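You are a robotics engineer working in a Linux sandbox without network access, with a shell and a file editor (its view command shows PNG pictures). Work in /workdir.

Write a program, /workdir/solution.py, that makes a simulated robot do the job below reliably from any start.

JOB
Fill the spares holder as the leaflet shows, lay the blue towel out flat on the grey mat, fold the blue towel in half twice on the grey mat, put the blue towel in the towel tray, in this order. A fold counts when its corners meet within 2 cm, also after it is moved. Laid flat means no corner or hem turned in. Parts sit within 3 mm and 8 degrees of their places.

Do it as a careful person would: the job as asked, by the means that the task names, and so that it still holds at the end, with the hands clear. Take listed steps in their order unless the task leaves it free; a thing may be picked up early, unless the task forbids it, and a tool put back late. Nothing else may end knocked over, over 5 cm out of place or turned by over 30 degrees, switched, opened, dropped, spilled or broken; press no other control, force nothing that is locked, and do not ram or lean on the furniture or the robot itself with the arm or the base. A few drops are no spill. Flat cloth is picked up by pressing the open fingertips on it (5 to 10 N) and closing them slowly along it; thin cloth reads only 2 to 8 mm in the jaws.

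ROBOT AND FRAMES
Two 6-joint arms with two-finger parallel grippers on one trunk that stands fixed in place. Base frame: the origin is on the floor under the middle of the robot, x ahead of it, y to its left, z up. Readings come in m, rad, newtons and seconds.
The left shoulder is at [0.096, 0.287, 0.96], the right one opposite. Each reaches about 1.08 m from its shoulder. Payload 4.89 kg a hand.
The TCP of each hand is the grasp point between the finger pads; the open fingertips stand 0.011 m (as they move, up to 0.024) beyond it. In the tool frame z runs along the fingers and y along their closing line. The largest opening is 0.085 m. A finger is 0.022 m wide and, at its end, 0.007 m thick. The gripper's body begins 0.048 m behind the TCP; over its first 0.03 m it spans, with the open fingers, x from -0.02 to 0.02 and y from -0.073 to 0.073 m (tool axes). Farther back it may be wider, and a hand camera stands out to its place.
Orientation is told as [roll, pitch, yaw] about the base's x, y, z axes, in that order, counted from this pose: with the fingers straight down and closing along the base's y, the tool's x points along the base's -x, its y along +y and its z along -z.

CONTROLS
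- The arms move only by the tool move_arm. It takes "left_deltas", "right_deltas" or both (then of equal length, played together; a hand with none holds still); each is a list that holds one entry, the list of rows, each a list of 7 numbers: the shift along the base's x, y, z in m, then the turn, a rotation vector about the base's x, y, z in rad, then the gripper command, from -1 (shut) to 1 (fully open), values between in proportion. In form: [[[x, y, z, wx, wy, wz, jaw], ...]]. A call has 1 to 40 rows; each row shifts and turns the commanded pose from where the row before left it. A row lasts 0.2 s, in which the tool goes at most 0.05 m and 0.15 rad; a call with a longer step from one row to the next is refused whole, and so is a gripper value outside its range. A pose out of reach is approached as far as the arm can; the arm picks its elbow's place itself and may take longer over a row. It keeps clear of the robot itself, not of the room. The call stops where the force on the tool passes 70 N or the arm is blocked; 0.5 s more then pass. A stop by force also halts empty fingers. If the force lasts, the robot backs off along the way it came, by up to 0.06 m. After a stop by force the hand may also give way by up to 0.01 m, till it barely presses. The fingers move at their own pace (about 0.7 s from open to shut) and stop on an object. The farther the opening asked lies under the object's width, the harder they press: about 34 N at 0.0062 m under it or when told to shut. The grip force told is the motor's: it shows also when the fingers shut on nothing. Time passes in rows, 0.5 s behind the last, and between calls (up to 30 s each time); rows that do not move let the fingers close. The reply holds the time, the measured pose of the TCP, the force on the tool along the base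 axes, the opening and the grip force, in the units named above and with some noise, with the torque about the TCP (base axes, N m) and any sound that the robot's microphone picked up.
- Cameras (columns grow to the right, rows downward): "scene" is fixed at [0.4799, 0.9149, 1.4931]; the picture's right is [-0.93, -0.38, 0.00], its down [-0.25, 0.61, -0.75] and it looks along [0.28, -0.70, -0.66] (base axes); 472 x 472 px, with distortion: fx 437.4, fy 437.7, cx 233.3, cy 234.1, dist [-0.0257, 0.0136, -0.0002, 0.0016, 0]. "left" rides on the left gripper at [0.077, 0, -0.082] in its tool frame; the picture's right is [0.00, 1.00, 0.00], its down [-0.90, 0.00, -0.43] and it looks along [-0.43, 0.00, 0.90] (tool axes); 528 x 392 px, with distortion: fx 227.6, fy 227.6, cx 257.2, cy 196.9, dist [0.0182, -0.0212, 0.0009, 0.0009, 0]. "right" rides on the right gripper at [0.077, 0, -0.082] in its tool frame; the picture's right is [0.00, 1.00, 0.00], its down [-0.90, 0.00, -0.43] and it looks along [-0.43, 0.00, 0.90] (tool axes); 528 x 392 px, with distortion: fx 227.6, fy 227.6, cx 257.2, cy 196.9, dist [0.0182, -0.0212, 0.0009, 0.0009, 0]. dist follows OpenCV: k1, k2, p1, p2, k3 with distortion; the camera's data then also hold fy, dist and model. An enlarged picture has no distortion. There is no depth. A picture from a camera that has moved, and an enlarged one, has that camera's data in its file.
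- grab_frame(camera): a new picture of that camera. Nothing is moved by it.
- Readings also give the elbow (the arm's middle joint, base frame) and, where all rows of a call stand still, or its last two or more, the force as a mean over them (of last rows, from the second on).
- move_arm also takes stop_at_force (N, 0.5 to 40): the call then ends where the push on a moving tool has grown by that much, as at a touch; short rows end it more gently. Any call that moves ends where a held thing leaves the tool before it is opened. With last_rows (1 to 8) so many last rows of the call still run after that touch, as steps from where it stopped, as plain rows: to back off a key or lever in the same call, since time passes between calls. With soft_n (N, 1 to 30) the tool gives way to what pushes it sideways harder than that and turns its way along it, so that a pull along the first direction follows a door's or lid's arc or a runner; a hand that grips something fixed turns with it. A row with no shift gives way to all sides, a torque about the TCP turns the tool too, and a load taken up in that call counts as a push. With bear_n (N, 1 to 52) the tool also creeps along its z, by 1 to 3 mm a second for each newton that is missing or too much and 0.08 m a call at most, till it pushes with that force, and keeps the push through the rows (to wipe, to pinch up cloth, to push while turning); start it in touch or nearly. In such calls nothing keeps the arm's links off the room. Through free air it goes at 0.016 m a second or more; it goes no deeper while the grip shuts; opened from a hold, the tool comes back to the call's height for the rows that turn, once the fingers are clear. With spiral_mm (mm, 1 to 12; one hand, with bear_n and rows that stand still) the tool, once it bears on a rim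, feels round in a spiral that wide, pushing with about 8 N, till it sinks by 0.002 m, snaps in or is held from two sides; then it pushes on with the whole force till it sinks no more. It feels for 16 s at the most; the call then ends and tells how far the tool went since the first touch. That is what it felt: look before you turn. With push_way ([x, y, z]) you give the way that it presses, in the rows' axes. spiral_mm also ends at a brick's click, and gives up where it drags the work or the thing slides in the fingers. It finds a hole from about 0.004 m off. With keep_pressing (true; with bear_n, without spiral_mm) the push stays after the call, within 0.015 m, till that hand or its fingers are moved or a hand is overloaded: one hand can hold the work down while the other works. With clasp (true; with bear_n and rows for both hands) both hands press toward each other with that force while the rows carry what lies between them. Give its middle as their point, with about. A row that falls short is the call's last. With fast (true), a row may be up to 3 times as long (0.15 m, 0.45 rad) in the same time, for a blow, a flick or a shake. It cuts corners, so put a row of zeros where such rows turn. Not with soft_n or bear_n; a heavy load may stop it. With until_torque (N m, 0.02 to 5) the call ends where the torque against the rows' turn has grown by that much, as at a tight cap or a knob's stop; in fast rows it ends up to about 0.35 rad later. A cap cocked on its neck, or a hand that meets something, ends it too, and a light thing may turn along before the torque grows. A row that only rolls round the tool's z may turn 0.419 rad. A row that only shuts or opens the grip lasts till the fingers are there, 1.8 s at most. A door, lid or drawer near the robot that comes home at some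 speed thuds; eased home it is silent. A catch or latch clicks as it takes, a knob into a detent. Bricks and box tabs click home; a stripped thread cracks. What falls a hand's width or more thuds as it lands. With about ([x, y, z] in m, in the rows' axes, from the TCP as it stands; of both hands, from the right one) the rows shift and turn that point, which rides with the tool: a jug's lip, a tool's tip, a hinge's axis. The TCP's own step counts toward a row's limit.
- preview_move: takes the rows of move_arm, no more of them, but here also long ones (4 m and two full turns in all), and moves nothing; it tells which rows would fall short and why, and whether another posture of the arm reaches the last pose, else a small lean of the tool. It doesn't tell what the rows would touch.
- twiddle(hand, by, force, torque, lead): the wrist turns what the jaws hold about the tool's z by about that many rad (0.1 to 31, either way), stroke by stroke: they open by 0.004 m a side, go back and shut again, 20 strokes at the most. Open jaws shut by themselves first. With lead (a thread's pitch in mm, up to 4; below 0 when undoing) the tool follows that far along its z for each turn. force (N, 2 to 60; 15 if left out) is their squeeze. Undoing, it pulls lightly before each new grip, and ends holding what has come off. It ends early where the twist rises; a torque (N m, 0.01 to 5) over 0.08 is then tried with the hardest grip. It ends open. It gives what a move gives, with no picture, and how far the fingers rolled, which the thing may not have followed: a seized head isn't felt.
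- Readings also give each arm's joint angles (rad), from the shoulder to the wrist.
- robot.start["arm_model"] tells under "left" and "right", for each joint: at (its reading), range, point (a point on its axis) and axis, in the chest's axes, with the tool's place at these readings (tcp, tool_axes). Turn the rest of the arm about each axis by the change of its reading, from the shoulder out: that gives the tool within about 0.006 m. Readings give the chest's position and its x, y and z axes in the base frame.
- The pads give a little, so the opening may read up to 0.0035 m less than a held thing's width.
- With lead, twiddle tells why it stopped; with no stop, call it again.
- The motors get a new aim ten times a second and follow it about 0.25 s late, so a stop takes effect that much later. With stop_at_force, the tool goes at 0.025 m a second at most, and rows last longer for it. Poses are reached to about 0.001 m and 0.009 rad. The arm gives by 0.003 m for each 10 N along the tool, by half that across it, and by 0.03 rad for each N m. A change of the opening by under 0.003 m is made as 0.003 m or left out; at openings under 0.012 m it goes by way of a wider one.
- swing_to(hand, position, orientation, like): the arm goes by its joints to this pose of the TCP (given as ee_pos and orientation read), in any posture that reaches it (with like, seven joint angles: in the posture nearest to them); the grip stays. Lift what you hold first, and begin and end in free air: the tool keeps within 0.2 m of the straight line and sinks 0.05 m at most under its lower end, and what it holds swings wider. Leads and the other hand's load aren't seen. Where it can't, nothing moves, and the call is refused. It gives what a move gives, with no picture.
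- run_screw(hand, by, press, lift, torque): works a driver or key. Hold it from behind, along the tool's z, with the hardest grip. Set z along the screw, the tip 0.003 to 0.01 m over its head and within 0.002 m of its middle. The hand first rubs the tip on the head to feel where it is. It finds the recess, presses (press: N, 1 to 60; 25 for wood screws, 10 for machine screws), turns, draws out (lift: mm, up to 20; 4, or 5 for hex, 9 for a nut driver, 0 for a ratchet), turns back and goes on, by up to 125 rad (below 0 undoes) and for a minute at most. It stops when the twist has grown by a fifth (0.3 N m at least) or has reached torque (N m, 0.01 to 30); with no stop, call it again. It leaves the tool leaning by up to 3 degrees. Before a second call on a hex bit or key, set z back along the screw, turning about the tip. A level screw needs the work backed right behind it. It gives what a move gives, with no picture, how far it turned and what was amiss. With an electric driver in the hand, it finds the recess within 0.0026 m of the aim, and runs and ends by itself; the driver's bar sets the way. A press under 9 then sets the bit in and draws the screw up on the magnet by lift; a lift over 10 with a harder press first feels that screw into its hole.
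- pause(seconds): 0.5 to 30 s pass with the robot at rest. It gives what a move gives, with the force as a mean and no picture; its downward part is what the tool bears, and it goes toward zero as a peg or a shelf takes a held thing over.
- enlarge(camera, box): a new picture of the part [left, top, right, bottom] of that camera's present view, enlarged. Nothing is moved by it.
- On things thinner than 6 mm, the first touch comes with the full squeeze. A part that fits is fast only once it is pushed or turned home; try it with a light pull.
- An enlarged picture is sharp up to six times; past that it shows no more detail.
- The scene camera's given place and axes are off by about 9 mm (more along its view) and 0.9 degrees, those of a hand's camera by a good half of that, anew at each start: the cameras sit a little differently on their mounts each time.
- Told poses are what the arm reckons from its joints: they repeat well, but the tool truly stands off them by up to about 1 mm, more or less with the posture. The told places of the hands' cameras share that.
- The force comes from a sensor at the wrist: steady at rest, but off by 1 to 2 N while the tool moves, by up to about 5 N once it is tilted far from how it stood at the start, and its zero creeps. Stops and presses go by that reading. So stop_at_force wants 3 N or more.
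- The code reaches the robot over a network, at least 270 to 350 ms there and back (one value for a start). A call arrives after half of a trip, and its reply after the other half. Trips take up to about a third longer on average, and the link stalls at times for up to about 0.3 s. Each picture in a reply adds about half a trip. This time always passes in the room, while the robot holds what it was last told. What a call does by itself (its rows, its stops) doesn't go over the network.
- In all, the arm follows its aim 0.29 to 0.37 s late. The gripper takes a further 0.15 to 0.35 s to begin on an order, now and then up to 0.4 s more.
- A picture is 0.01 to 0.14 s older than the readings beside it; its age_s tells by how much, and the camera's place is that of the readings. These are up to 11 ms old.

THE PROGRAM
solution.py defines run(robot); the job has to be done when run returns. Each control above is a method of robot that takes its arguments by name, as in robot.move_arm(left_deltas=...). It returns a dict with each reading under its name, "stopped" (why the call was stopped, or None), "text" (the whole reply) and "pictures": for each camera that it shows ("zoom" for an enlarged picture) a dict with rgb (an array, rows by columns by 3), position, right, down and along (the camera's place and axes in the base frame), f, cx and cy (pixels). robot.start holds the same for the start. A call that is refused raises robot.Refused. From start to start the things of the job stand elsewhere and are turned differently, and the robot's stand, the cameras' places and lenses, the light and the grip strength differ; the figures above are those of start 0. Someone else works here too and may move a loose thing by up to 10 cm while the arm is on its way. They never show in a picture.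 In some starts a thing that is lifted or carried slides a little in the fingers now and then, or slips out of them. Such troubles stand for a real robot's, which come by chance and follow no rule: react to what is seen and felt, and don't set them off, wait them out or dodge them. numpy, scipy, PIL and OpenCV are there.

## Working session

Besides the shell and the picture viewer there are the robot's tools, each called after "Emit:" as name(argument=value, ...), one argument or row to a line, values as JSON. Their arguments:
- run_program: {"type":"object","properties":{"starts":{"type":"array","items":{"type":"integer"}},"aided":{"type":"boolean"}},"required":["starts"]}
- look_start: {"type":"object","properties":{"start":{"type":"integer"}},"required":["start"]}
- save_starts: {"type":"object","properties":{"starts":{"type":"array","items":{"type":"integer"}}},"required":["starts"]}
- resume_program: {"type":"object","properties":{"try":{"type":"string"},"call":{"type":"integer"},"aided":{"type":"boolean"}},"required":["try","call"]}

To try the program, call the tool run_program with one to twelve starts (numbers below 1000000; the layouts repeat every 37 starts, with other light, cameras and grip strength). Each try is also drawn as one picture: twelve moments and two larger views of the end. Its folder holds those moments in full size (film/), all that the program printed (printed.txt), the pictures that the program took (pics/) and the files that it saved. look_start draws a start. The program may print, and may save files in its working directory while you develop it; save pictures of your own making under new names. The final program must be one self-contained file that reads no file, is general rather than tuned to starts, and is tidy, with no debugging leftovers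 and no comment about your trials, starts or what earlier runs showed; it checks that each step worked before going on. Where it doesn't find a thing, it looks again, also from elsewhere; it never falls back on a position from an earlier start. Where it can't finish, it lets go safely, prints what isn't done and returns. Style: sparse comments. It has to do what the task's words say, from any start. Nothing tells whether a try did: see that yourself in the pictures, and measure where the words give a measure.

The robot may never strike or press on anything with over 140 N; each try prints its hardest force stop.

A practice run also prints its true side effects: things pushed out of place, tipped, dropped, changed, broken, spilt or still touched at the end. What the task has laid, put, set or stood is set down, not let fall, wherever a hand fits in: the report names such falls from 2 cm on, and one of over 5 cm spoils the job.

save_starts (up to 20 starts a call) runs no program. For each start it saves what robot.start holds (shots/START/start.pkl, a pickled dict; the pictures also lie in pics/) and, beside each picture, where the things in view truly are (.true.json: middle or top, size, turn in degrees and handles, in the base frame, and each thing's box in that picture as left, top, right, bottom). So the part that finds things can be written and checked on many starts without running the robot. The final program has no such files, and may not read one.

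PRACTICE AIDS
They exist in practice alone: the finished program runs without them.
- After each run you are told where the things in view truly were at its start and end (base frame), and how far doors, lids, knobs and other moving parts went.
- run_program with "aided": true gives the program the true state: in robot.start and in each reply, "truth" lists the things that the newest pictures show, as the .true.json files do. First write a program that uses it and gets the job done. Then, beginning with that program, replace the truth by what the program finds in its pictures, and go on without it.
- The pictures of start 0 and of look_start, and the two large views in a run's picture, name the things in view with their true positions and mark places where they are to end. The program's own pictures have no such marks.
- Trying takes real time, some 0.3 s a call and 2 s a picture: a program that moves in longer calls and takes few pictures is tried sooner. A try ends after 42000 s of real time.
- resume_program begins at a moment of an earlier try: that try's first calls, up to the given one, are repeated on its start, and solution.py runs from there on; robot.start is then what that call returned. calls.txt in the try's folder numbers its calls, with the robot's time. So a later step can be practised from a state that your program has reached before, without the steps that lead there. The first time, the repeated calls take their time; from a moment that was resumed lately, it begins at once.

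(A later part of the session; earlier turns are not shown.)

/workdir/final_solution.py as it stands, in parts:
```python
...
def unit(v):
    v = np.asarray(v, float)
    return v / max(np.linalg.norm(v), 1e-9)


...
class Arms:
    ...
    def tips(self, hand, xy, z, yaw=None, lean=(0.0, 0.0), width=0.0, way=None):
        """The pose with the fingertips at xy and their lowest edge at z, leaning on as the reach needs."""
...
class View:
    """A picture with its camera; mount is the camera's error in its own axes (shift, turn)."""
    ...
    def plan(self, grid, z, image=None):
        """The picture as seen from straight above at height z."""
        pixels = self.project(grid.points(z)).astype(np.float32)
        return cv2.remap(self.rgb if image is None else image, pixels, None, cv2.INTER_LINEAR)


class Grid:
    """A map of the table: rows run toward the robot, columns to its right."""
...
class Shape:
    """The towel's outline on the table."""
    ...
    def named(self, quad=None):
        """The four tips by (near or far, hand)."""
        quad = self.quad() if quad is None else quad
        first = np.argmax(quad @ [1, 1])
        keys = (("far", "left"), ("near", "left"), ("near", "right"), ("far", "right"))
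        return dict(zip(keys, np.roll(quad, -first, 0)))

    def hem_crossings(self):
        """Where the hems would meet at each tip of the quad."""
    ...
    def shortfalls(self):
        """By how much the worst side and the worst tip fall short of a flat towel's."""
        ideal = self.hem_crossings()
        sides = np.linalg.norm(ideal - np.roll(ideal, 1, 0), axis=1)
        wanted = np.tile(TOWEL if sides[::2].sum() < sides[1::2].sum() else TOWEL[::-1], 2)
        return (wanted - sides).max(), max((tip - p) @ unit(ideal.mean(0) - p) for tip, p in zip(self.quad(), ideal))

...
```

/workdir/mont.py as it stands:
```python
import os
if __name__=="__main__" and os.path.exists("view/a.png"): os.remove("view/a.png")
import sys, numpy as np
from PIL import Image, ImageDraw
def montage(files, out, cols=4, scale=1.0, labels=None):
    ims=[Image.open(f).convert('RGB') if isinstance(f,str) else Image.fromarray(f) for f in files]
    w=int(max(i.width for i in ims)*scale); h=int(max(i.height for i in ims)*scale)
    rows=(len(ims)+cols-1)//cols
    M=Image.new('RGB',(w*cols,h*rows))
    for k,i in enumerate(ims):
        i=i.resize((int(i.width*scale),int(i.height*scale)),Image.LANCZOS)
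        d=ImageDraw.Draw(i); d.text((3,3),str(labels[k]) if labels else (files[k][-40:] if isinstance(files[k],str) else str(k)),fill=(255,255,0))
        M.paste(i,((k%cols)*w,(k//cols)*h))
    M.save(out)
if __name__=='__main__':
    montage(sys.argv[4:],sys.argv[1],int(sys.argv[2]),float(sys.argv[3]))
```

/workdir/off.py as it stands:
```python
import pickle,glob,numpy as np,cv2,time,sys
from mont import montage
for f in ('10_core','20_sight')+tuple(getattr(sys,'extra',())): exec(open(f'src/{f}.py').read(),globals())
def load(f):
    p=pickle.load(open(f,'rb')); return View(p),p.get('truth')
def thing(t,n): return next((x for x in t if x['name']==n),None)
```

```bash
cd /workdir && sed -n 1303,1690p solution.py
```

```text
class Spreading(TowelWork):
    """Lays the towel out flat on the mat."""

    def trail(self):
        """Let the towel hang from the right hand and draw it out along the table."""
        arms, top = self.arms, 0.455
        here = arms.aim["right"][:2]

        def at(x, y, height):
            return {"right": arms.tips("right", self.mat + [x, y], self.table_z + height, 0.0), "step": 0.04}

        self.carry({"right": arms.tips("right", ((here[0] + self.mat[0] - 0.09) / 2, here[1]), self.table_z + 0.28)},
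                   at(-0.08, -0.1, top), at(-0.05, 0.08, top), {**at(-0.05, 0.08, top), "rows": 3}, at(-0.05, 0.0, top - 0.06),
                   at(-0.07, -0.18, 0.24), at(-0.1, -0.38, 0.05), at(-0.1, -0.42, 0.012))

    def span(self):
        return distance(*(fingertips(self.arms.aim[h])[:2] for h in HANDS))

    def pair(self, middle, height, span, yaws):
        """Both hands side by side at this span round a middle, which is told from the mat's."""
        lean = np.clip(4 * (0.18 - span), 0, 0.3)
        return {h: self.arms.tips(h, self.mat + middle + [0, SIDE[h] * span / 2], self.mat_z + height, yaw, np.array([0, -SIDE[h] * lean]))
                for h, yaw in zip(HANDS, yaws)}

    def hang(self, middle, height, span, most, wanted, yaws=(0, 0), step=0.008):
        """Lift the towel and draw the hands apart until it pulls with the wanted force; returns their span."""
        arms = self.arms

        def pull_at(span):
            poses = self.pair(middle, height, span, yaws)
            self.carry(poses, {**poses, "rows": 2})
            return (arms.force("right")[1] - arms.force("left")[1]) / 2

        self.carry({h: arms.above(h, arms.aim[h], 0.1) for h in HANDS}, self.pair(middle, height, min(span, self.span()), yaws))
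        slack = pull_at(span)
        while span < most:
            span += step
            pull = pull_at(span) - slack
            if pull > 0.8:
                span += (wanted - pull) / 500
                break
        return span

    def comb(self, span, yaws, depth, low):
        """Lower the hanging towel in front of the table and draw it over the edge, which combs its lower hem out."""
        end = np.array([depth - MAT / 2 + 0.022 - low / 2, self.lane])
        run = self.mat[0] + end[0] - self.bench.edge + 0.055
        path = ((1, 1.15, 0.04), (1, 0.58, 0.04), (0.8, 0.35, 0.02), (0.43, 0.15, 0.02), (0.17, 0.06, 0.02), (0, 0, 0.02))
        self.carry(*({**self.pair(end - [run * back, 0], low + depth * height, span, yaws), "step": step} for back, height, step in path))

    def awkwardness(self, hand, xy):
        """How far a place lies beyond easy reach, or too near the table's edge, the holder or a tip that proved false."""
        return max(0, distance(xy, self.arms.root[hand][:2]) - 0.97, self.bench.edge + 0.005 - xy[0], xy[1] - self.mat[1] - 0.17,
                   *(0.06 - distance(xy, tip) for tip in self.false_tips))

    def near_tray(self, shape):
        return self.tray is not None and (np.abs(shape.outline - self.tray) < TRAY / 2).all(1).any()

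    def out_of_tray(self, shape):
        """Pinch the towel well away from the tray's rim and draw it out onto the table."""
        cells = shape.grid.place(np.argwhere(shape.mask)[:, ::-1])
        from_hem = ndimage.distance_transform_edt(shape.mask)[shape.mask > 0] * shape.grid.cell
        from_rim = np.abs((np.abs(cells - self.tray) - TRAY / 2).max(1))
        xy = cells[np.argmax(np.minimum(from_hem, 0.03) + np.minimum(from_rim, 0.06) - 0.1 * cells[:, 0])]
        self.pinch({"right": (xy, 0.0)})
        self.trail()
        self.spread({"right": np.array([0, -1.0])})

    def open_out(self, shape):
        """From a heap to nearly flat: find a corner, then the diagonal, then take the top layer's corner."""
        arms = self.arms
        self.openings += 1
        tips = [tip for tip, _ in shape.corners() if not self.awkwardness("right", tip)] or shape.outline
        tip = max(tips, key=lambda p: distance(p, shape.middle) - 3 * self.awkwardness("right", p))
        for least in (0.335, 0.32, 0.31, 0.3):
            arms.move({"left": self.bench.aside("left")})
            self.take_tip("right", tip, shape.inward(tip))
            self.false_tips.clear()
            self.trail()
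            shape = self.survey("left", 0.0)
            held = fingertips(arms.aim["right"])[:2]
            tip = shape.outline[np.argmax(np.linalg.norm(shape.outline - held, axis=1))]
            length = distance(tip, held)
            if length > least:
                break
            self.spread({"right": np.array([0, -1.0])})
        else:
            raise Trouble("no corner of the towel was found")
        self.take_tip("left", tip, shape.inward(tip))
        span = self.hang((-0.1, -0.02), 0.24, min(length - 0.06, 0.315), 0.385, 0.6)
        self.lay({h: self.mat + [0.06, SIDE[h] * span / 2 - 0.02] for h in HANDS}, np.array([1.0, 0]), 0.23, 0.21)
        self.spread({"left": np.array([0, 1.0])})
        self.take_peak(self.survey("left", 0.05))
        yaws = (-np.pi / 4, -3 * np.pi / 4)
        span = np.clip(self.span() - 0.012, 0.18, 0.22)
        self.comb(self.hang((-0.1, self.lane), 0.35, span, 0.3, 1.0, yaws), yaws, 0.27, 0.012)
        self.wipe_out({h: unit([1, SIDE[h]]) for h in HANDS}, 0.026, self.mat_z + 0.002)

    def take_peak(self, shape):
        """The towel lies doubled along its diagonal: pinch where its two free corners overlap, which takes the upper one."""
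        nearest = shape.outline[:, 0].min()
        band = shape.outline[shape.outline[:, 0] < nearest + 0.03, 1]
        overlap = np.array([max(nearest - 0.03 + np.ptp(band) / 2, nearest - 0.004), (band.min() + band.max()) / 2])
        self.pinch_behind(overlap)
        if self.openings > 1 and self.arms.width("left") > 0.00265:
            self.spread({"left": np.array([-1.0, 0])})
            self.pinch_behind(overlap + [0.034, 0])

    def pinch_behind(self, edge):
        for width, least in ((PINCH + 0.006, 0.002), (PINCH + 0.016, FIRM)):
            self.holding.discard("left")
            self.gather({"left": (edge, np.array([1.0, 0]), -np.pi / 2)}, width + 0.016, width, 0.04)
            if self.arms.width("left") >= least:
                return
        raise Trouble("the top layer would not be pinched")

    def slide_to_edge(self, shape):
        """Slide the towel till its near corners overhang the table's edge; returns their y."""
        for least in (0.013, 0.007, 0.006, 0.002):
            tips, corners = shape.named(), shape.named(shape.hem_crossings())
            near = {h: tips["near", h] for h in HANDS}
            overhangs = [self.bench.edge - shape.tip(np.array([-1.0, 0]), xy, 0.035)[0] for xy in near.values()]
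            if min(overhangs) > least:
                return {h: xy[1] + np.clip(corners["near", h][1] - xy[1], -0.008, 0.008) for h, xy in near.items()}
            if least > 0.002:
                hem = near["left"] - near["right"]
                inward, half = -across(unit(hem)), np.linalg.norm(hem) / 2
                self.drag({h: (xy + 0.052 * inward - SIDE[h] * 0.025 * unit(hem),
                               np.array([self.bench.edge - OVERHANG + 0.046, self.mat[1] + self.lane + SIDE[h] * (half - 0.023)]))
                           for h, xy in near.items()})
                shape = self.survey(x=-0.22)
        raise Trouble("the towel would not slide to the table's edge")

    def turn_over(self, shape, low=0.04):
        """Take the near corners by their faces, comb the far hem out and lay the towel on its other side."""
        arms = self.arms
        self.clamp({h: y - SIDE[h] * 0.018 for h, y in self.slide_to_edge(shape).items()}, 0.2)
        yaws = (-np.pi / 2, np.pi / 2)
        self.carry({h: arms.tips(h, fingertips(arms.aim[h])[:2] + [0.01, 0], self.mat_z + 0.035, yaw, (0.3, 0))
                    for h, yaw in zip(HANDS, yaws)})
        span = self.hang((self.bench.edge - self.mat[0], self.lane), 0.35, self.span() - 0.004, 0.3, 1.0, yaws, 0.005)
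        self.comb(span, yaws, TOWEL[int(span < 0.268)] - OVERHANG + 0.004, low)
        arms.move({h + "_width": 0.014 for h in HANDS})
        self.holding.clear()
        ends = {h: fingertips(arms.aim[h])[:2] + [0.02 + low / 2, 0] for h in HANDS}
        arms.move({**{h: arms.tips(h, ends[h], self.mat_z + 0.6 * low) for h in HANDS}, "step": 0.01},
                  {h: arms.tips(h, ends[h], self.mat_z + 0.1) for h in HANDS})

    def lies_flat(self, shape, slack):
        """A far corner that curls up looks flat from the robot's side, so those are also seen from above."""
        if not shape.is_flat(slack) or np.abs(shape.outline - self.mat).max() > MAT / 2 + 0.002:
            return False
        arms, corners = self.arms, shape.named(shape.hem_crossings())
        arms.move({**{h: arms.tips(h, corners["far", h], self.mat_z + 0.12, -SIDE[h] * np.pi / 2) for h in HANDS},
                   **{h + "_width": 0.07 for h in HANDS}})
        for h, way in self.diagonals(corners, "far").items():
            tip = self.close_up(h, corners["far", h], -way, within=0.04)
            if not tip or (tip[0] - corners["far", h]) @ way > 0.014 + slack:
                return False
        return True

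    def smooth_corners(self, shape, end):
        """Iron out the corners at this end that fall short; returns the towel's shape after that."""
        tips, corners = shape.named(), shape.named(shape.hem_crossings())
        depth = TOWEL[int(distance(corners["near", "left"], corners["near", "right"]) < np.mean(TOWEL))]
        for h in HANDS:
            corners["far", h] = corners["near", h] + depth * unit(corners["far", h] - corners["near", h])
        ways = {h: -way for h, way in self.diagonals(corners, end).items()
                if (tips[end, h] - corners[end, h]) @ way > 0.008 and np.abs(corners[end, h] - self.mat).max() < MAT / 2 + 0.015}
        for h, way in ways.items():
            with contextlib.suppress(Trouble):
                self.iron(h, corners[end, h], way)
        return self.survey() if ways else shape

    def lay_flat(self):
        """Returns the towel's shape once it lies flat on the mat."""
        turns = 0
        for _ in range(18):
            try:
                shape, slack = self.survey(), np.clip(0.002 * (turns - 2), 0, 0.006)
                if turns and self.lies_flat(shape, slack):
                    return shape
                corners = shape.named(shape.hem_crossings())
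                hem = corners["near", "left"] - corners["near", "right"]
                if self.near_tray(shape):
                    self.out_of_tray(shape)
                elif shape.share < (0.6 if turns < 3 else 0.88) or turns > 7 or np.linalg.norm(hem) < 0.19 or abs(hem[0]) > 0.6 * hem[1]:
                    turns = 0
                    self.open_out(shape)
                else:
                    smoothed = self.smooth_corners(shape, "near")
                    if turns > 1 and shape.share > 0.88:
                        smoothed = self.smooth_corners(smoothed, "far")
                    if turns and smoothed is not shape and self.lies_flat(smoothed, slack):
                        return smoothed
                    turns += 1
                    self.turn_over(smoothed)
            except Trouble as trouble:
                self.recover(trouble)
        return None


ASLANT = -np.pi / 4
TWO_LAYERS = 0.00205


class Folding(Spreading):
    """Folds the flat towel twice and brings it to the tray."""

    def scoop(self, edge, into, yaw, depth):
        """The right hand sweeps a folded edge up from the mat, with all its layers."""
        for _ in range(2):
            self.gather({"right": (edge, into, yaw)}, depth, depth + 0.015, 0.11)
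            if "right" in self.holding:
                return
        raise Trouble("the towel's folded edge would not be picked up")

    def first_fold(self, shape, overhang=0.02, inset=0.022):
        """Lift the towel by its middle line, so that the halves fall together, and lay it down aslant.

        Its nearest corner then stands out over the table's edge, where both layers can be taken at once.
        """
        arms, corners = self.arms, shape.named(shape.hem_crossings())
        ends = {h: (corners["near", h] + corners["far", h]) / 2 for h in HANDS}
        line = unit(ends["left"] - ends["right"])
        grips = {h: (xy + line * (line @ (shape.nearest(xy) - xy) - SIDE[h] * inset), bearing(-SIDE[h] * line)) for h, xy in ends.items()}
        arms.move({h: arms.tips(h, xy, self.mat_z + 0.12, yaw) for h, (xy, yaw) in grips.items()})
        self.pinch(grips)
        span = distance(grips["left"][0], grips["right"][0]) + 0.004
        drop = TOWEL[int(span + 2 * inset < 0.298)] / 2 - 0.015
        way = heading(ASLANT)
        middle = across(way) * (span / 2 + inset - 0.002) + way * drop
        middle = np.array([self.bench.edge - overhang + middle[0], self.mat[1] - 0.015 + (drop - 0.015) / 2 * way[1]])
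        goals = {h: middle + SIDE[h] * across(way) * span / 2 for h in HANDS}
        run, high = drop + 0.055, self.mat_z + drop + 0.02
        self.carry({**{h: arms.tips(h, xy + SIDE[h] * line * 0.002, high) for h, (xy, _) in grips.items()}, "step": 0.025},
                   *({h: arms.tips(h, middle - part * run * way + SIDE[h] * across(heading(part * ASLANT)) * span / 2, high,
                                   part * ASLANT - SIDE[h] * np.pi / 2) for h in HANDS} for part in (0.33, 0.67, 1)))
        self.lay(goals, way, run, drop, low=0.006)

        def at(on, height):
            return {**{h: arms.tips(h, xy + on * way, self.mat_z + height, width=PINCH) for h, xy in goals.items()}, "step": 0.012}

        arms.move({h + "_width": PINCH for h in HANDS})
        self.holding.clear()
        arms.move(at(0.008, 0.016), at(0.04, 0.014), {**at(0.04, 0.004), "rows": 3}, {**at(0.04, 0.07), "step": 0.035})

    def second_fold(self, shape, strict, depth=0.028):
        """The left hand takes the overhanging corners and the right hand the crease, and they swing that end over."""
        arms = self.arms
        corner, target = shape.tip(np.array([-1.0, 0])), shape.tip(np.array([0, 1.0]))
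        target = np.mean(self.layer_ends(target, (0, 1))[0] or [target], 0)
        crossings = shape.hem_crossings()
        near, far = crossings[np.argmin(crossings[:, 1])], crossings[np.argmax(crossings[:, 0])]
        line, way = unit(far - near), unit(near - corner)
        arms.move({h: self.bench.aside(h) for h in HANDS})
        self.clamp({"left": corner[1]})
        if strict and arms.width("left") < TWO_LAYERS:
            raise Trouble("only one layer is in the left hand")
        held = fingertips(arms.aim["left"])[:2]
        crease, yaw = near - 0.02 * way, bearing(way) + np.pi
        arms.move({"right": arms.tips("right", crease + 0.05 * way, self.mat_z + 0.12, yaw)})
        self.scoop(crease, across(way), yaw, depth)
        inset = distance(held, corner)
        goals = {"left": target + inset * unit(unit(far - target) + unit(corner - target)) + 0.002 * way,
                 "right": far - 0.015 * unit(far - target) + (0.006 - depth) * line}
        self.swing_over(goals, line, depth, inset)
        self.pat(target - [0, 0.017])

    def swing_over(self, goals, line, depth, inset):
        arms = self.arms
        starts = {h: fingertips(arms.aim[h])[:2] for h in HANDS}
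        poses = (((1.0, -0.25), -1.3), ((0.6, -0.55), -0.8), ((0.3, -0.7), -0.4), ((0, -0.8), 0), ((0, -0.8), 0), ((0, -0.8), 0))
        arc = ((0.15, 0.04), (0.35, 0.08), (0.55, 0.085), (0.8, 0.035), (0.92, 0.008), (1, 0))
        for_each = []
        for (part, height), (lean, yaw) in zip(arc, poses):
            xy = {h: starts[h] + part * (goals[h] - starts[h]) for h in HANDS}
            for_each.append({"left": arms.tips("left", xy["left"], self.mat_z + 0.007 + max(height, 0.02), yaw, np.array(lean)),
                             "right": arms.tips("right", xy["right"], self.mat_z + 0.011 + height), "step": 0.02})
        self.carry(*for_each)
        self.wipe_out({"right": line}, depth, self.mat_z + 0.008)
        arms.move({"right": shifted(arms.aim["right"], (0, -0.15), 0.05)}, {"right": self.bench.aside("right")})
        opened = shifted(arms.aim["left"], (0, -0.005), 0.005)
        arms.move({"left": opened, "left_width": 0.014, "rows": 5}, {"left": shifted(opened, (0, inset + 0.014), -0.008), "step": 0.008},
                  {"left": shifted(opened, (-0.02, inset + 0.016), 0.1)})
        self.holding.clear()

    def pat(self, xy):
        arms, pat = self.arms, self.touching("left", xy, self.mat_z + 0.008, 0.0, 0.014)
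        arms.move({"left": raised(pat, 0.09)}, {"left": raised(pat, 0.025)}, {"left": pat, "step": 0.007})
        arms.move({"left": pat, "rows": 8}, bear_n=6)
        arms.move({"left": raised(pat, 0.02), "step": 0.007}, {"left": raised(pat, 0.1)})

    def find_tray(self):
        """Returns the view in which it was found."""
        grid = Grid(self.mat + [0.12, -0.38], np.array([0.26, 0.3]), 0.002)
        for offset in ((-0.02, -0.33), (0.02, -0.42), (-0.08, -0.25)):
            view = self.look_from("right", offset, 0.3)
            middle, score = find_rectangle([view], grid, self.table_z + TRAY_RIM, TRAY)
            if score > 0.4:
                self.tray = middle
                return view
        raise Trouble("the tray was not found")

    def to_tray(self, shape, depth=0.04):
        """Draw the folded towel by its closed corner over the rim, so that it keeps its shape."""
        arms, closed = self.arms, shape.tip(np.array([0, -1.0]))
        into = shape.inward(closed, 0.08)
        diagonal = shape.tip(np.array([0, 1.0])) - closed
        way = -heading(bearing(diagonal) - ASLANT)
        closed, into, yaw = self.look_at_tips({"right": (closed, into, bearing(into) - np.pi / 2)})["right"]
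        self.scoop(closed, into, yaw, depth)
        start, goal = closed + into * depth, self.tray + way * (np.hypot(*TOWEL) / 4 - 0.003 - depth) + 0.006 * across(way)
        bend, yaw = goal - 0.2 * way, arms.aim["right"][3]
        path = ((start + 0.06 * unit(bend - start), 0.05, 0.3), (bend, 0.075, 0.8),
                (goal - 0.12 * way, 0.065, 1), (goal - 0.03 * way, 0.03, 1), (goal, 0.02, 1))
        self.carry(*({"right": arms.tips("right", xy, self.table_z + height, yaw - part * ASLANT), "step": 0.025}
                     for xy, height, part in path))
        self.wipe_out({"right": way}, depth - 0.014, self.table_z + 0.013)
        at_rim = Shape(self.find_tray().plan(self.grid, self.table_z + TRAY_RIM), self.grid)
        if (np.abs(at_rim.outline - self.tray) > TRAY / 2 + 0.005).any():
            raise Trouble("the towel is not wholly in the tray")

    def layer_ends(self, tip, out, back=0.01, height=0.12):
        """The outermost two of the layers' corners at a tip that points this way, and the line of sight to them."""
        arms, hand = self.arms, "left" if tip[1] > 0.12 else "right"
        p = arms.tips(hand, tip + [CAMERA_PLACE[0] - back, 0], self.mat_z + height, 0.0)
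        arms.move({hand: p, hand + "_width": FULL_OPEN, OTHER[hand]: self.bench.aside(OTHER[hand])})
        ends = self.close_up(hand, tip, *(heading(bearing(out) + turn) for turn in (-0.45, 0.45)), within=0.04, pixels=90)
        return ends, unit(p[:3] + axes_of(p) @ CAMERA_PLACE - [*tip, self.mat_z])

    def corner_gap(self, tip, out):
        """How far apart the layers' corners stand, seen from above and aslant."""
        gaps = [np.linalg.norm(np.cross(np.append(ends[0] - ends[1], 0), sight)) if ends else np.inf
                for ends, sight in (self.layer_ends(tip, out), self.layer_ends(tip, out, 0.16, 0.07))]
        return max(gaps)

    def check_fold(self, shape, folds, outs, strict):
        """Whether the corners meet that point these ways; a towel of the wrong size never passes."""
        sizes = [np.sort(np.divide(TOWEL, halves)) for halves in (((1, 2), (2, 1)) if folds == 1 else ((2, 2),))]
        excess = min((shape.size() - size for size in sizes), key=lambda e: np.abs(e).max())
        if excess.min() < -0.02 or excess.max() > 0.035 or abs(shape.share * 2 ** folds - 1.04) > 0.15:
            raise Trouble("the towel is out of its folds")
        tidy = excess.min() > -0.008 and excess.max() < 0.025 and shape.share * 2 ** folds < 1.074
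        tidy = tidy and all(self.corner_gap(shape.tip(out), out) < 0.017 for out in map(unit, outs))
        if strict and not tidy:
            raise Trouble("the towel's corners don't meet")
        return tidy

    def fold_and_stow(self, tries=4):
        """Returns the steps that are left undone."""
        for tries_left in reversed(range(tries)):
            shape = self.lay_flat()
            if shape is None:
                return STEPS[1:]
            try:
                self.first_fold(shape)
                shape = self.survey(x=-0.22)
                self.check_fold(shape, 1, ((-1, 0), (0, 1)), tries_left)
                self.second_fold(shape, tries_left)
                self.find_tray()
                shape = self.survey(y=0.0)
                self.check_fold(shape, 2, ((0, 1),), tries_left)
                self.to_tray(shape)
                shape = self.survey(x=-0.02, y=-0.33)
                return [] if self.check_fold(shape, 2, ((-1, 1),), tries_left) else STEPS[2:3]
            except Trouble as trouble:
                self.recover(trouble)
        return STEPS[2:]


def run(robot):
    arms, undone = Arms(robot), STEPS
    try:
        bench = Bench(arms)
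        HolderWork(arms, bench).fill()
        undone = STEPS[1:]
        undone = Folding(arms, bench).fold_and_stow()
    except (Trouble, robot.Refused) as trouble:
        print(f"Stopping, because {trouble}.")
    arms.withdraw()
    print(f"Not done: {'; '.join(undone)}." if undone else "The job is done.")
```

```bash
cd /workdir && cat > t_fl2.py <<'E'
import sys; sys.extra=("30_parts","40_cloth")
from off import *
import json,os
out=[]
for run in sys.argv[1:]:
  for d in sorted(glob.glob(f'runs/{run}_start*'),key=lambda d:int(d.split('start')[1])):
    fs=sorted(glob.glob(d+'/pics/*_right.png'),key=lambda f:int(os.path.basename(f).split('_')[0]))[6:]
    line=[];last=None
    for f in fs:
        j=json.load(open(f[:-3]+'json')); j['rgb']=cv2.imread(f)[...,::-1].copy(); j.setdefault('f',j.get('fx'))
        v=View(j); g=Grid((0.85,0),np.array([.3,.4]),.001)
        try: s=Shape(v.plan(g,.746),g)
        except Trouble: continue
        n=os.path.basename(f).split('_')[0]
        if s.share>.9:
            ideal=s.named(s.hem_crossings()); tips=s.named(); m=np.mean(list(ideal.values()),0)
            t=[round(1000*(tips[k]-ideal[k])@unit(m-ideal[k])) for k in ideal]
            line.append(f'{n}:{s.share:.2f} s{s.shortfalls()[0]*1000:.0f} {t}')
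        elif .42<s.share<.58 and line and line[-1]!='FOLD' and int(n)-int(line[-1].split(':')[0])<20: line.append('FOLD')
    print(d[5:],' | '.join(line))
E
python3 t_fl2.py 043 044 045
```

```text
043_start65 221:0.92 s83 [7, 0, 2, 8] | 227:0.97 s83 [11, 8, 3, 4] | 243:1.05 s-2 [-2, 1, 4, 2] | FOLD
043_start66 235:0.95 s13 [16, 8, 2, 21] | 241:0.98 s4 [0, 15, 1, 26] | 258:1.01 s3 [-3, 2, 4, 1] | FOLD
043_start67 
043_start68 240:0.99 s3 [1, 5, 2, 12] | 255:0.99 s3 [3, 3, 25, 2] | 262:0.99 s7 [1, 5, 4, 3] | 267:1.00 s4 [2, 15, 4, 2] | 283:1.01 s1 [-3, 3, 3, 4] | FOLD
043_start69 313:0.93 s22 [-2, 6, 2, 2] | 324:0.93 s32 [1, 6, 3, 5] | 329:0.98 s5 [-1, 13, 5, 6] | 335:0.98 s9 [-1, 12, 5, 7] | 351:1.00 s3 [3, 1, 7, 5] | FOLD
043_start70 223:1.00 s1 [-2, 4, 1, 32] | 229:1.01 s-1 [-1, 5, 3, 31] | 244:1.02 s-1 [2, 2, 5, 1] | FOLD
043_start71 230:0.97 s7 [0, 2, 2, 32] | 235:0.99 s3 [-5, 4, 2, 30] | 251:1.00 s5 [-2, 6, 5, 3] | FOLD
043_start72 266:0.99 s10 [6, 5, 4, 13] | 272:1.01 s7 [2, 6, 5, 14] | 277:1.01 s5 [1, 10, 3, 14] | 293:1.03 s-3 [6, 5, 3, 2] | FOLD
043_start73 221:0.97 s3 [5, 2, 2, 25] | 227:0.98 s3 [1, 4, 4, 23] | 241:0.99 s7 [-2, 3, 2, 0] | FOLD
043_start74 229:0.95 s8 [3, 2, 1, 32] | 234:0.96 s8 [2, 3, 1, 31] | 250:0.98 s3 [4, 4, 5, 4] | FOLD
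043_start75 229:0.96 s24 [5, 1, 2, 11] | 234:0.97 s14 [6, 2, 2, 14] | 250:0.99 s3 [-3, 4, 2, 2] | FOLD
043_start76 228:0.95 s9 [1, 2, 1, 29] | 233:0.97 s6 [2, 5, 1, 29] | 249:0.98 s4 [1, 1, 5, 2] | FOLD
044_start77 227:1.00 s4 [-6, 0, 2, 31] | 232:1.01 s1 [-1, 3, 6, 30] | 247:1.02 s-2 [4, 5, 7, 3] | FOLD
044_start78 348:0.92 s35 [-4, 5, 3, 5] | 369:0.94 s43 [4, -5, 3, 3] | 380:0.94 s42 [0, -5, 3, 2] | 568:1.02 s6 [7, 1, 3, 2] | 574:1.03 s5 [4, 1, 3, 3] | 579:0.96 s7 [3, 8, 19, 1] | 597:1.06 s-7 [0, 2, 2, 2] | FOLD
044_start79 220:1.00 s7 [4, 3, 2, 22] | 226:1.01 s8 [5, 5, 4, 18] | 241:1.02 s-0 [3, 3, 4, 2] | FOLD
044_start80 279:0.96 s18 [0, 3, 1, -11] | 284:0.97 s17 [-2, 8, -2, -7] | 300:0.98 s5 [3, 2, 0, 4] | FOLD
044_start81 288:1.02 s0 [10, 1, 4, 3] | 296:1.00 s-2 [9, 14, 10, 3] | 313:1.02 s3 [-1, 5, 3, -2] | FOLD
044_start82 224:0.97 s8 [9, 3, 2, 29] | 230:0.98 s3 [1, 14, 2, 32] | 244:0.99 s3 [1, 2, 4, 2] | FOLD
044_start83 265:1.03 s1 [-7, 2, 4, 2] | 274:1.04 s-2 [-5, 6, 5, 2] | 290:1.04 s-1 [2, 2, 0, 3] | FOLD
044_start84 283:1.00 s15 [20, 3, 1, 18] | 288:1.02 s-3 [35, 7, 3, 18] | 304:1.04 s-4 [6, 1, 10, 1] | FOLD
044_start85 239:0.95 s86 [-2, 5, 2, 6] | 244:0.96 s10 [46, 10, 3, 4] | 261:1.01 s2 [6, 2, 8, 2] | FOLD
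044_start86 253:0.94 s14 [1, 9, 2, 1] | FOLD
044_start87 227:0.92 s23 [9, 2, 0, 20] | 232:0.98 s3 [5, 3, 2, 26] | 248:0.99 s4 [3, 4, 4, 0] | FOLD
044_start88 221:1.01 s-1 [4, 3, 0, 36] | 227:1.01 s6 [-1, 6, -1, 34] | 232:1.01 s7 [-1, 10, -2, 35] | 248:1.04 s-3 [2, 1, 4, 4] | FOLD | 430:1.00 s7 [10, 1, 2, 16] | 436:1.02 s-3 [9, 5, 3, 20] | 451:1.02 s2 [0, 1, 15, 4] | 457:1.02 s-2 [1, 1, 14, 4] | 462:1.02 s-1 [-1, 5, 15, 4] | 478:1.03 s-3 [1, 1, 1, 10] | 486:1.04 s-6 [0, 5, 3, 10] | 501:1.03 s-1 [0, 2, 8, 1] | FOLD
045_start89 343:0.98 s12 [-3, 4, 0, 23] | 348:0.99 s11 [9, 10, 3, 23] | 363:1.00 s2 [-2, 3, 2, 2] | FOLD
045_start90 220:1.00 s0 [0, 1, 3, 28] | 225:1.00 s2 [2, 1, 5, 29] | 241:1.02 s-1 [-4, 4, 6, 2] | FOLD
045_start91 650:1.01 s1 [-1, 5, 1, 5] | FOLD | 1180:0.98 s2 [2, 10, 1, 43] | 1186:0.99 s4 [0, 13, 2, 42] | 1191:0.99 s0 [-1, 18, 4, 44] | 1206:1.02 s-2 [12, 6, 5, 7] | FOLD
045_start92 238:0.93 s10 [3, 6, 2, 27] | 243:0.95 s9 [1, 9, 1, 28] | 257:0.98 s5 [0, 6, 3, 4] | FOLD
045_start93 231:1.01 s-1 [4, 3, 2, 30] | 236:1.01 s2 [5, 5, 4, 29] | 252:1.04 s-2 [0, 1, 6, 3] | FOLD
045_start94 231:0.94 s11 [1, 2, 3, 30] | 236:0.95 s9 [1, 3, 3, 30] | 252:0.95 s11 [2, 2, 4, 0] | FOLD
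045_start95 230:0.99 s1 [3, 1, 0, 29] | 235:1.00 s3 [2, 3, 3, 29] | 251:1.02 s-2 [5, 5, 5, 2] | FOLD
045_start96 261:1.02 s1 [-2, 2, 3, 4] | FOLD
045_start97 223:0.94 s15 [5, 2, 2, 32] | 229:0.96 s8 [3, 3, 3, 31] | 244:0.97 s6 [6, 4, 5, 3] | FOLD
045_start98 446:0.94 s10 [7, 0, 3, 26] | 452:0.95 s8 [7, 2, 4, 29] | 466:0.97 s8 [1, 4, 4, 1] | FOLD
045_start99 228:1.00 s5 [6, -1, 2, 26] | 233:1.01 s-1 [5, 4, 4, 26] | 249:1.05 s-2 [-1, 3, 6, 1] | FOLD
045_start100 596:0.91 s48 [-2, -1, 5, 3] | 601:0.92 s48 [-2, -1, 8, 5] | 616:0.98 s13 [0, 8, 3, 3] | 623:0.99 s10 [-3, 9, 2, 4] | FOLD | 958:0.99 s8 [3, 3, 12, 2] | FOLD
```

```bash
cd /workdir && cat > t_tmp.py <<'E'
import sys; sys.extra=("30_parts","40_cloth")
from off import *
import json,os
ims=[];names=[]
for d,n in (('045_start91',650),('045_start91',1206),('045_start100',623),('045_start100',958),('044_start84',304)):
    f=f'runs/{d}/pics/{n:03d}_right.png'
    j=json.load(open(f[:-3]+'json')); j['rgb']=cv2.imread(f)[...,::-1].copy(); j.setdefault('f',j.get('fx'))
    v=View(j); g=Grid((0.85,0),np.array([.3,.4]),.001); s=Shape(v.plan(g,.746),g)
    for k,c in s.named(s.hem_crossings()).items():
        im=v.plan(Grid(c+0.02*unit(s.middle-c),.04,.0004),.746); ims.append(np.clip((im.astype(float)-20)*1.6,0,255).astype(np.uint8)); names.append(f'{d[9:]} {n} {k[0]} {k[1]}')
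    for m in (2,3):
        z=f'runs/{d}/pics/{n+m:03d}_zoom.png'
        ims.append(cv2.resize(cv2.imread(z)[...,::-1],ims[0].shape[1::-1]) if os.path.exists(z) else ims[0]*0); names.append(f'zoom {n+m}')
montage(ims,'view/a.png',6,1.2,names)
E
python3 t_tmp.py
```

```text
(no output)
```

View /workdir/view/a.png

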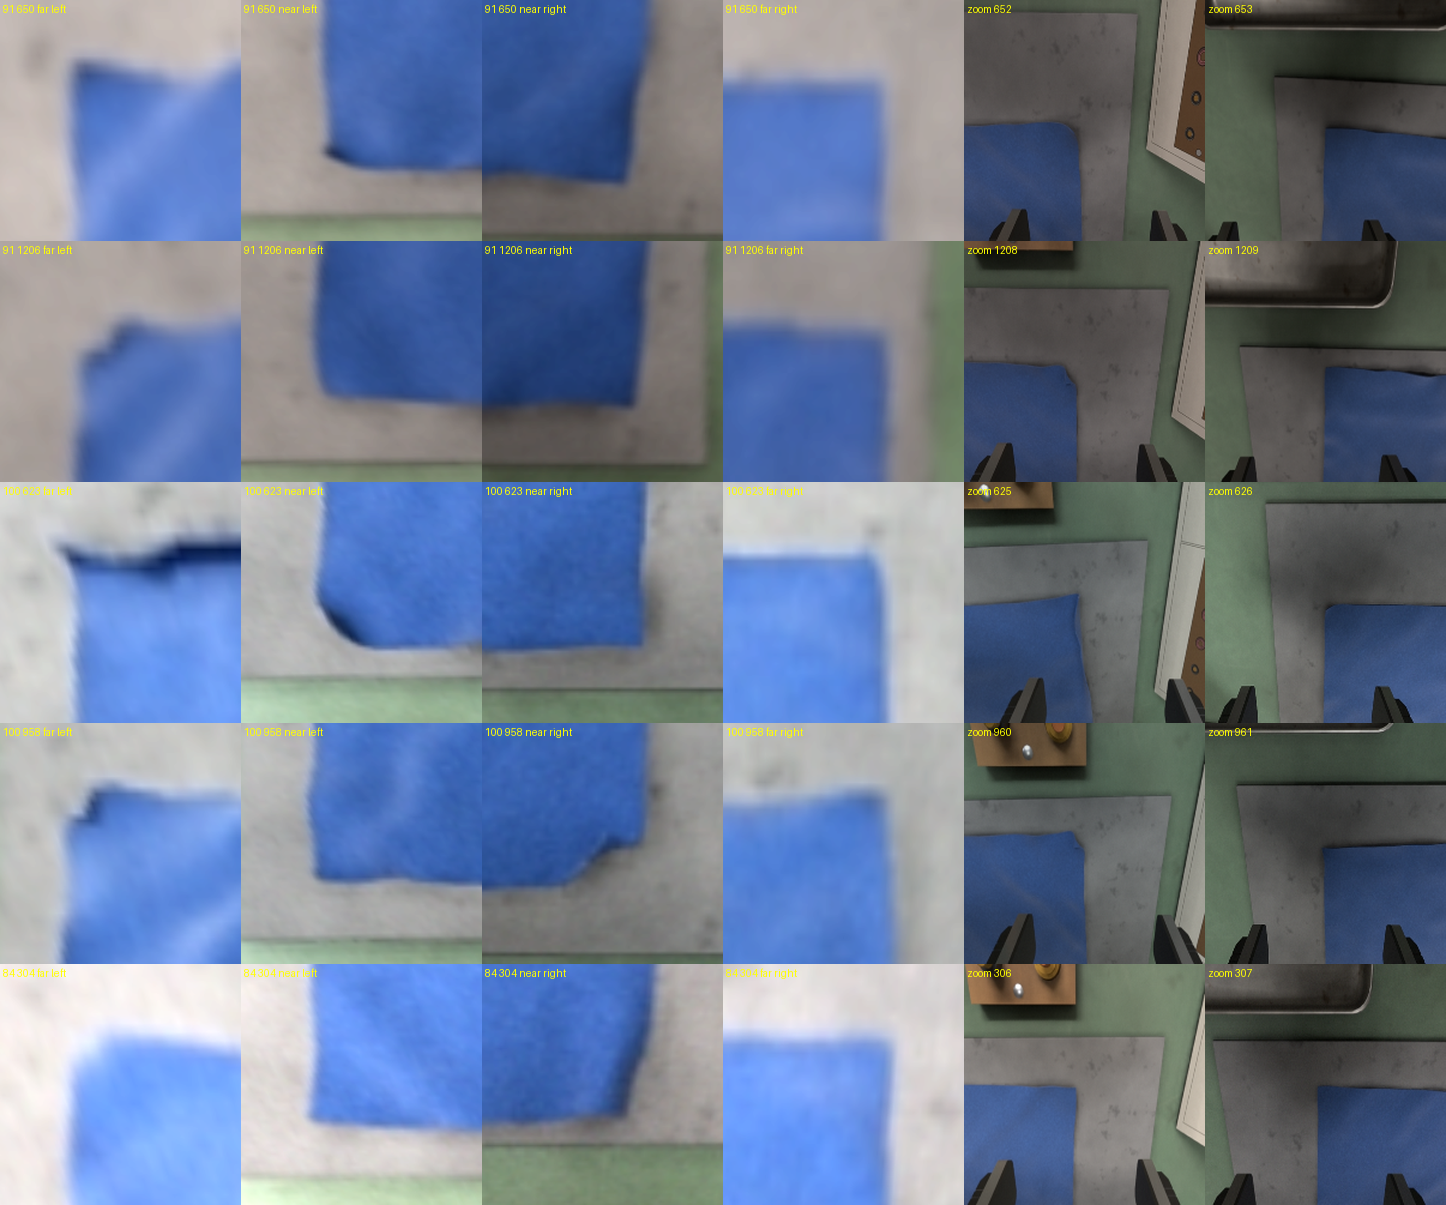

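```bash
cd /workdir && cat off.py; sed -n 228,316p solution.py; sed -n 385,500p solution.py; ls runs/045_start95/pics | grep png | head -20; head -30 runs/045_start95/calls.txt
```

```text
import pickle,glob,numpy as np,cv2,time,sys
from mont import montage
for f in ('10_core','20_sight')+tuple(getattr(sys,'extra',())): exec(open(f'src/{f}.py').read(),globals())
def load(f):
    p=pickle.load(open(f,'rb')); return View(p),p.get('truth')
def thing(t,n): return next((x for x in t if x['name']==n),None)
    def withdraw(self):
        """Open both hands and bring them up and back, clear of the work."""
        with contextlib.suppress(Trouble):
            self.move({h + "_width": max(self.opening[h], self.width(h) + 0.012, 0.03) for h in HANDS})
            self.move({h: self.above(h, self.aim[h], 0.06) for h in HANDS}, {h: pose((0.52, SIDE[h] * 0.36), 1.06) for h in HANDS})

    def look_at(self, hand, point, half):
        """An enlarged picture that reaches half pixels to each side of the point."""
        p = self.measured(hand)
        local = CAMERA_AXES @ (axes_of(p).T @ (point - p[:3]) - CAMERA_PLACE)
        u, v = local[:2] / local[2] * 228 + [262, 196]
        left, top = np.clip(u - half, 0, 527 - 2 * half), np.clip(v - 0.75 * half, 0, 391 - 1.5 * half)
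        return self.look(hand, [left, top, left + 2 * half, top + 1.5 * half])

    def look(self, camera, box=None):
        if box is None:
            picture = self.robot.grab_frame(camera=camera)["pictures"][camera]
        else:
            picture = self.robot.enlarge(camera=camera, box=[int(v) for v in box])["pictures"]["zoom"]
        return View(picture, self.mount.get(camera))


class View:
    """A picture with its camera; mount is the camera's error in its own axes (shift, turn)."""

    def __init__(self, picture, mount=None):
        self.rgb = np.asarray(picture["rgb"], np.uint8)
        self.told_place = np.array(picture["position"], float)
        told = np.array([picture[k] for k in ("right", "down", "along")], float).T
        self.told_axes = Rotation.from_matrix(told).as_matrix()
        f = picture["f"]
        self.matrix = np.array([[f, 0, picture["cx"]], [0, picture.get("fy", f), picture["cy"]], [0, 0, 1]])
        self.dist = np.array(picture.get("dist", np.zeros(5)), float)
        self.set_mount(np.zeros(6) if mount is None else mount)

    def set_mount(self, mount):
        self.place = self.told_place + self.told_axes @ mount[:3]
        self.axes = self.told_axes @ Rotation.from_rotvec(mount[3:]).as_matrix()

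    def project(self, points):
        local = (np.asarray(points, float) - self.place) @ self.axes
        depth = np.maximum(local[..., 2], 1e-3)
        x, y = local[..., 0] / depth, local[..., 1] / depth
        k1, k2, p1, p2, _ = self.dist
        r2 = np.minimum(x * x + y * y, 2.6)
        gain = 1 + k1 * r2 + k2 * r2 * r2
        u = x * gain + 2 * p1 * x * y + p2 * (r2 + 2 * x * x)
        v = y * gain + 2 * p2 * x * y + p1 * (r2 + 2 * y * y)
        return np.stack([u, v], -1) * self.matrix[[0, 1], [0, 1]] + self.matrix[:2, 2]

    def rays(self, pixels):
        pixels = np.asarray(pixels, float)
        flat = cv2.undistortPoints(pixels.reshape(-1, 1, 2), self.matrix, self.dist).reshape(-1, 2)
        return (np.c_[flat, np.ones(len(flat))] @ self.axes.T).reshape(*pixels.shape[:-1], 3)

    def on_level(self, pixels, z):
        rays = self.rays(pixels)
        return (self.place + rays * ((z - self.place[2]) / rays[..., 2:]))[..., :2]

    def plan(self, grid, z, image=None):
        """The picture as seen from straight above at height z."""
        pixels = self.project(grid.points(z)).astype(np.float32)
        return cv2.remap(self.rgb if image is None else image, pixels, None, cv2.INTER_LINEAR)


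class Grid:
    """A map of the table: rows run toward the robot, columns to its right."""

    def __init__(self, middle, half, cell):
        self.cell = cell
        self.origin = np.asarray(middle, float)[:2] + half
        self.shape = tuple(int(n) for n in np.round(2 * np.broadcast_to(half, 2) / cell) + 1)

    def points(self, z):
        rows, columns = np.indices(self.shape)
        xy = self.place(np.stack([columns, rows], -1))
        return np.dstack([xy, np.full(self.shape, z)])

    def place(self, pixels):
        return self.origin - np.asarray(pixels, float)[..., ::-1] * self.cell


USUAL_TABLE_HEIGHT = 0.74
MAT = 0.39
MAT_THICKNESS = 0.004
EDGING = 0.004
TRAY = np.array([0.226, 0.236])
TRAY_RIM = 0.03



def fit_mounts(shots, mat, z):
    """How each hand camera sits on its mount, from views of the mat's speckles at height z."""
    views = [view for _, view in shots]
    grid = Grid(mat, MAT / 2 - 0.006, 0.001)
    spread = np.tile([0.005] * 3 + [0.01] * 3, 2)
    mounts = np.zeros(12)

    def mount(values):
        for hand, view in shots:
            view.set_mount(values[:6] if hand == "left" else values[6:])

    for search in (22, 4):
        matches = speckle_matches(views, grid, z, search)
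        if len(matches) < 40:
            raise Trouble("too little of the mat was seen to set up the cameras")
        owners = np.array([m[:2] for m in matches])
        pixels = np.array([m[2:] for m in matches])

        def misfit(values):
            mount(values)
            places = np.zeros(pixels.shape)
            for k in np.unique(owners):
                places[owners == k] = views[k].on_level(pixels[owners == k], z)
            return np.r_[(places[:, 0] - places[:, 1]).ravel() / 0.0005, values / spread]

        mounts = least_squares(misfit, mounts, x_scale=spread, loss="soft_l1" if search > 4 else "cauchy").x
        mount(mounts)
    return {"left": mounts[:6], "right": mounts[6:]}


class Bench:
    """The table and the mat; finding them also sets up the hand cameras."""

    def __init__(self, arms):
        self.arms = arms
        self.set_height(USUAL_TABLE_HEIGHT)
        self.find_mat()
        self.feel_height()
        self.set_up_cameras()

    def set_height(self, table_z):
        self.table_z, self.mat_z = table_z, table_z + MAT_THICKNESS

    def floor(self, xy):
        return np.where(np.abs(xy[..., :2] - self.mat).max(-1) < MAT / 2, self.mat_z, self.table_z)

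    def aside(self, hand):
        return pose([0.58, self.mat[1] + SIDE[hand] * 0.36], self.table_z + 0.3)

    def find_mat(self):
        arms = self.arms
        for x, y, lean in ((0.66, 0.2, 0.15), (0.6, 0.3, 0.25), (0.74, 0.15, 0.1)):
            arms.move({**{h: pose((x, SIDE[h] * y), self.table_z + 0.34, 0, (lean, 0)) for h in HANDS},
                       **{h + "_width": FULL_OPEN for h in HANDS}})
            self.first_shots = [(h, arms.look(h)) for h in HANDS]
            self.mat, score = self.mat_in(self.first_shots)
            if score > 0.45:
                return
        raise Trouble("the grey mat was not found")

    def mat_in(self, shots):
        return find_rectangle([view for _, view in shots], Grid((0.85, 0), np.array([0.45, 0.55]), 0.002), self.mat_z, np.array([MAT, MAT]))

    def near_edge(self):
        """The x at which the table ends on the robot's side."""
        grid = Grid(self.mat - [MAT / 2 + 0.06, 0], np.array([0.055, 0.15]), 0.001)
        green = np.mean([np.median(greenness(view.plan(grid, self.table_z)), axis=1) for _, view in self.first_shots], axis=0)
        row = np.argmax(green)
        row += np.argmax(green[row:] < green.max() / 2)
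        return grid.place((0, row))[0] - EDGING

    def feel_height(self):
        arms = self.arms
        spots = {h: arms.tips(h, self.mat + [-0.1, SIDE[h] * 0.11], self.mat_z + 0.012, 0) for h in HANDS}
        arms.move({**{h: raised(p, 0.1) for h, p in spots.items()}, **{h + "_width": 0.0 for h in HANDS}}, {**spots, "step": 0.03})
        arms.move({**spots, "rows": 14}, bear_n=5)
        heights = [fingertips(arms.measured(h))[2] for h in HANDS if arms.force(h)[2] > 3]
        if heights:
            self.set_height(np.mean(heights) + 0.0002 - MAT_THICKNESS)
        arms.move({h: raised(p, 0.1) for h, p in spots.items()})

    def set_up_cameras(self):
        arms, shots = self.arms, list(self.first_shots)
        for yaw, height, lean, x in ((1.4, 0.21, 0.0, -0.08), (0.0, 0.14, 0.4, -0.02), (-1.4, 0.21, 0.0, -0.08), (-2.8, 0.16, 0.0, -0.04)):
            leg = {h: pose(self.mat + [x, SIDE[h] * 0.19], self.table_z + height, SIDE[h] * yaw, (lean, 0)) for h in HANDS}
            arms.move({**leg, **{h + "_width": FULL_OPEN for h in HANDS}})
            shots += [(h, arms.look(h)) for h in HANDS]
        arms.mount = fit_mounts(shots, self.mat, self.mat_z)
        self.mat = self.mat_in(self.first_shots)[0]
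        self.edge = self.near_edge()
        grid = Grid(self.mat, MAT / 2 - 0.02, 0.004)
        self.grey = {h: np.median(view.plan(grid, self.mat_z)[clear_of_fingers(view, grid.points(self.mat_z))], 0)
                     for h, view in self.first_shots}
        arms.move({h: self.aside(h) for h in HANDS})


# log(red / green), log(blue / green) and log(brightness), all against the grey mat: means, then spreads
MATERIALS = {
    "table": ((-0.14, -0.15, -0.15), (0.045, 0.05, 0.4)),
    "shade": ((-0.14, -0.16, -0.8), (0.05, 0.06, 0.3)),
    "mat": ((0.0, 0.0, -0.1), (0.03, 0.03, 0.35)),
    "wood": ((0.27, -0.35, -0.2), (0.06, 0.08, 0.5)),
    "brass": ((0.26, -0.85, -0.4), (0.1, 0.22, 0.6)),
    "copper": ((0.48, -0.48, -0.1), (0.1, 0.14, 0.6)),
    "pink": ((0.38, -0.01, -0.3), (0.13, 0.08, 0.7)),
    "white": ((0.02, -0.11, 0.05), (0.045, 0.05, 0.5)),
    "black": ((-0.03, -0.14, -1.75), (0.13, 0.14, 0.35)),
}

# steps: (radius, from, to, material) up the axis; grip: (height of the fingertips, width there)
Kind = namedtuple("Kind", "name steps top bore grip")
WIDE_CUP = Kind("wide cup", ((0.015, 0, 0.027, "white"), (0.0115, 0.04, 0.048, "white")), "bright", 0.009, (0.018, 0.03))
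GAS_LENS = Kind("gas lens", ((0.011, 0, 0.02, "brass"), (0.0047, 0.027, 0.0445, "copper")), "copper", 0, (0.029, 0.0095))
SMALL_CUP = Kind("small cup", ((0.009, 0, 0.027, "pink"), (0.0065, 0.038, 0.047, "pink")), "pink", 0.0042, (0.018, 0.018))
000_left.png
000_right.png
000_scene.png
002_left.png
003_right.png
010_left.png
011_right.png
014_left.png
015_right.png
017_left.png
018_right.png
021_left.png
022_right.png
026_zoom.png
029_zoom.png
032_zoom.png
034_zoom.png
037_zoom.png
043_zoom.png
050_zoom.png
1 1.6 s move_arm
2 1.9 s grab_frame
3 2.4 s grab_frame
4 5.8 s move_arm
5 9.5 s move_arm
6 11.0 s move_arm
7 13.9 s move_arm
8 14.2 s grab_frame
9 14.7 s grab_frame
10 18.3 s move_arm
11 18.6 s grab_frame
12 19.1 s grab_frame
13 22.8 s move_arm
14 23.1 s grab_frame
15 23.5 s grab_frame
16 26.6 s move_arm
17 26.9 s grab_frame
18 27.3 s grab_frame
19 34.4 s move_arm
20 36.1 s move_arm
21 36.4 s enlarge
22 40.6 s move_arm
23 41.0 s enlarge
24 46.8 s move_arm
25 47.1 s enlarge
26 50.0 s move_arm
27 50.3 s enlarge
28 56.3 s move_arm
29 56.6 s enlarge
30 58.4 s move_arm
```

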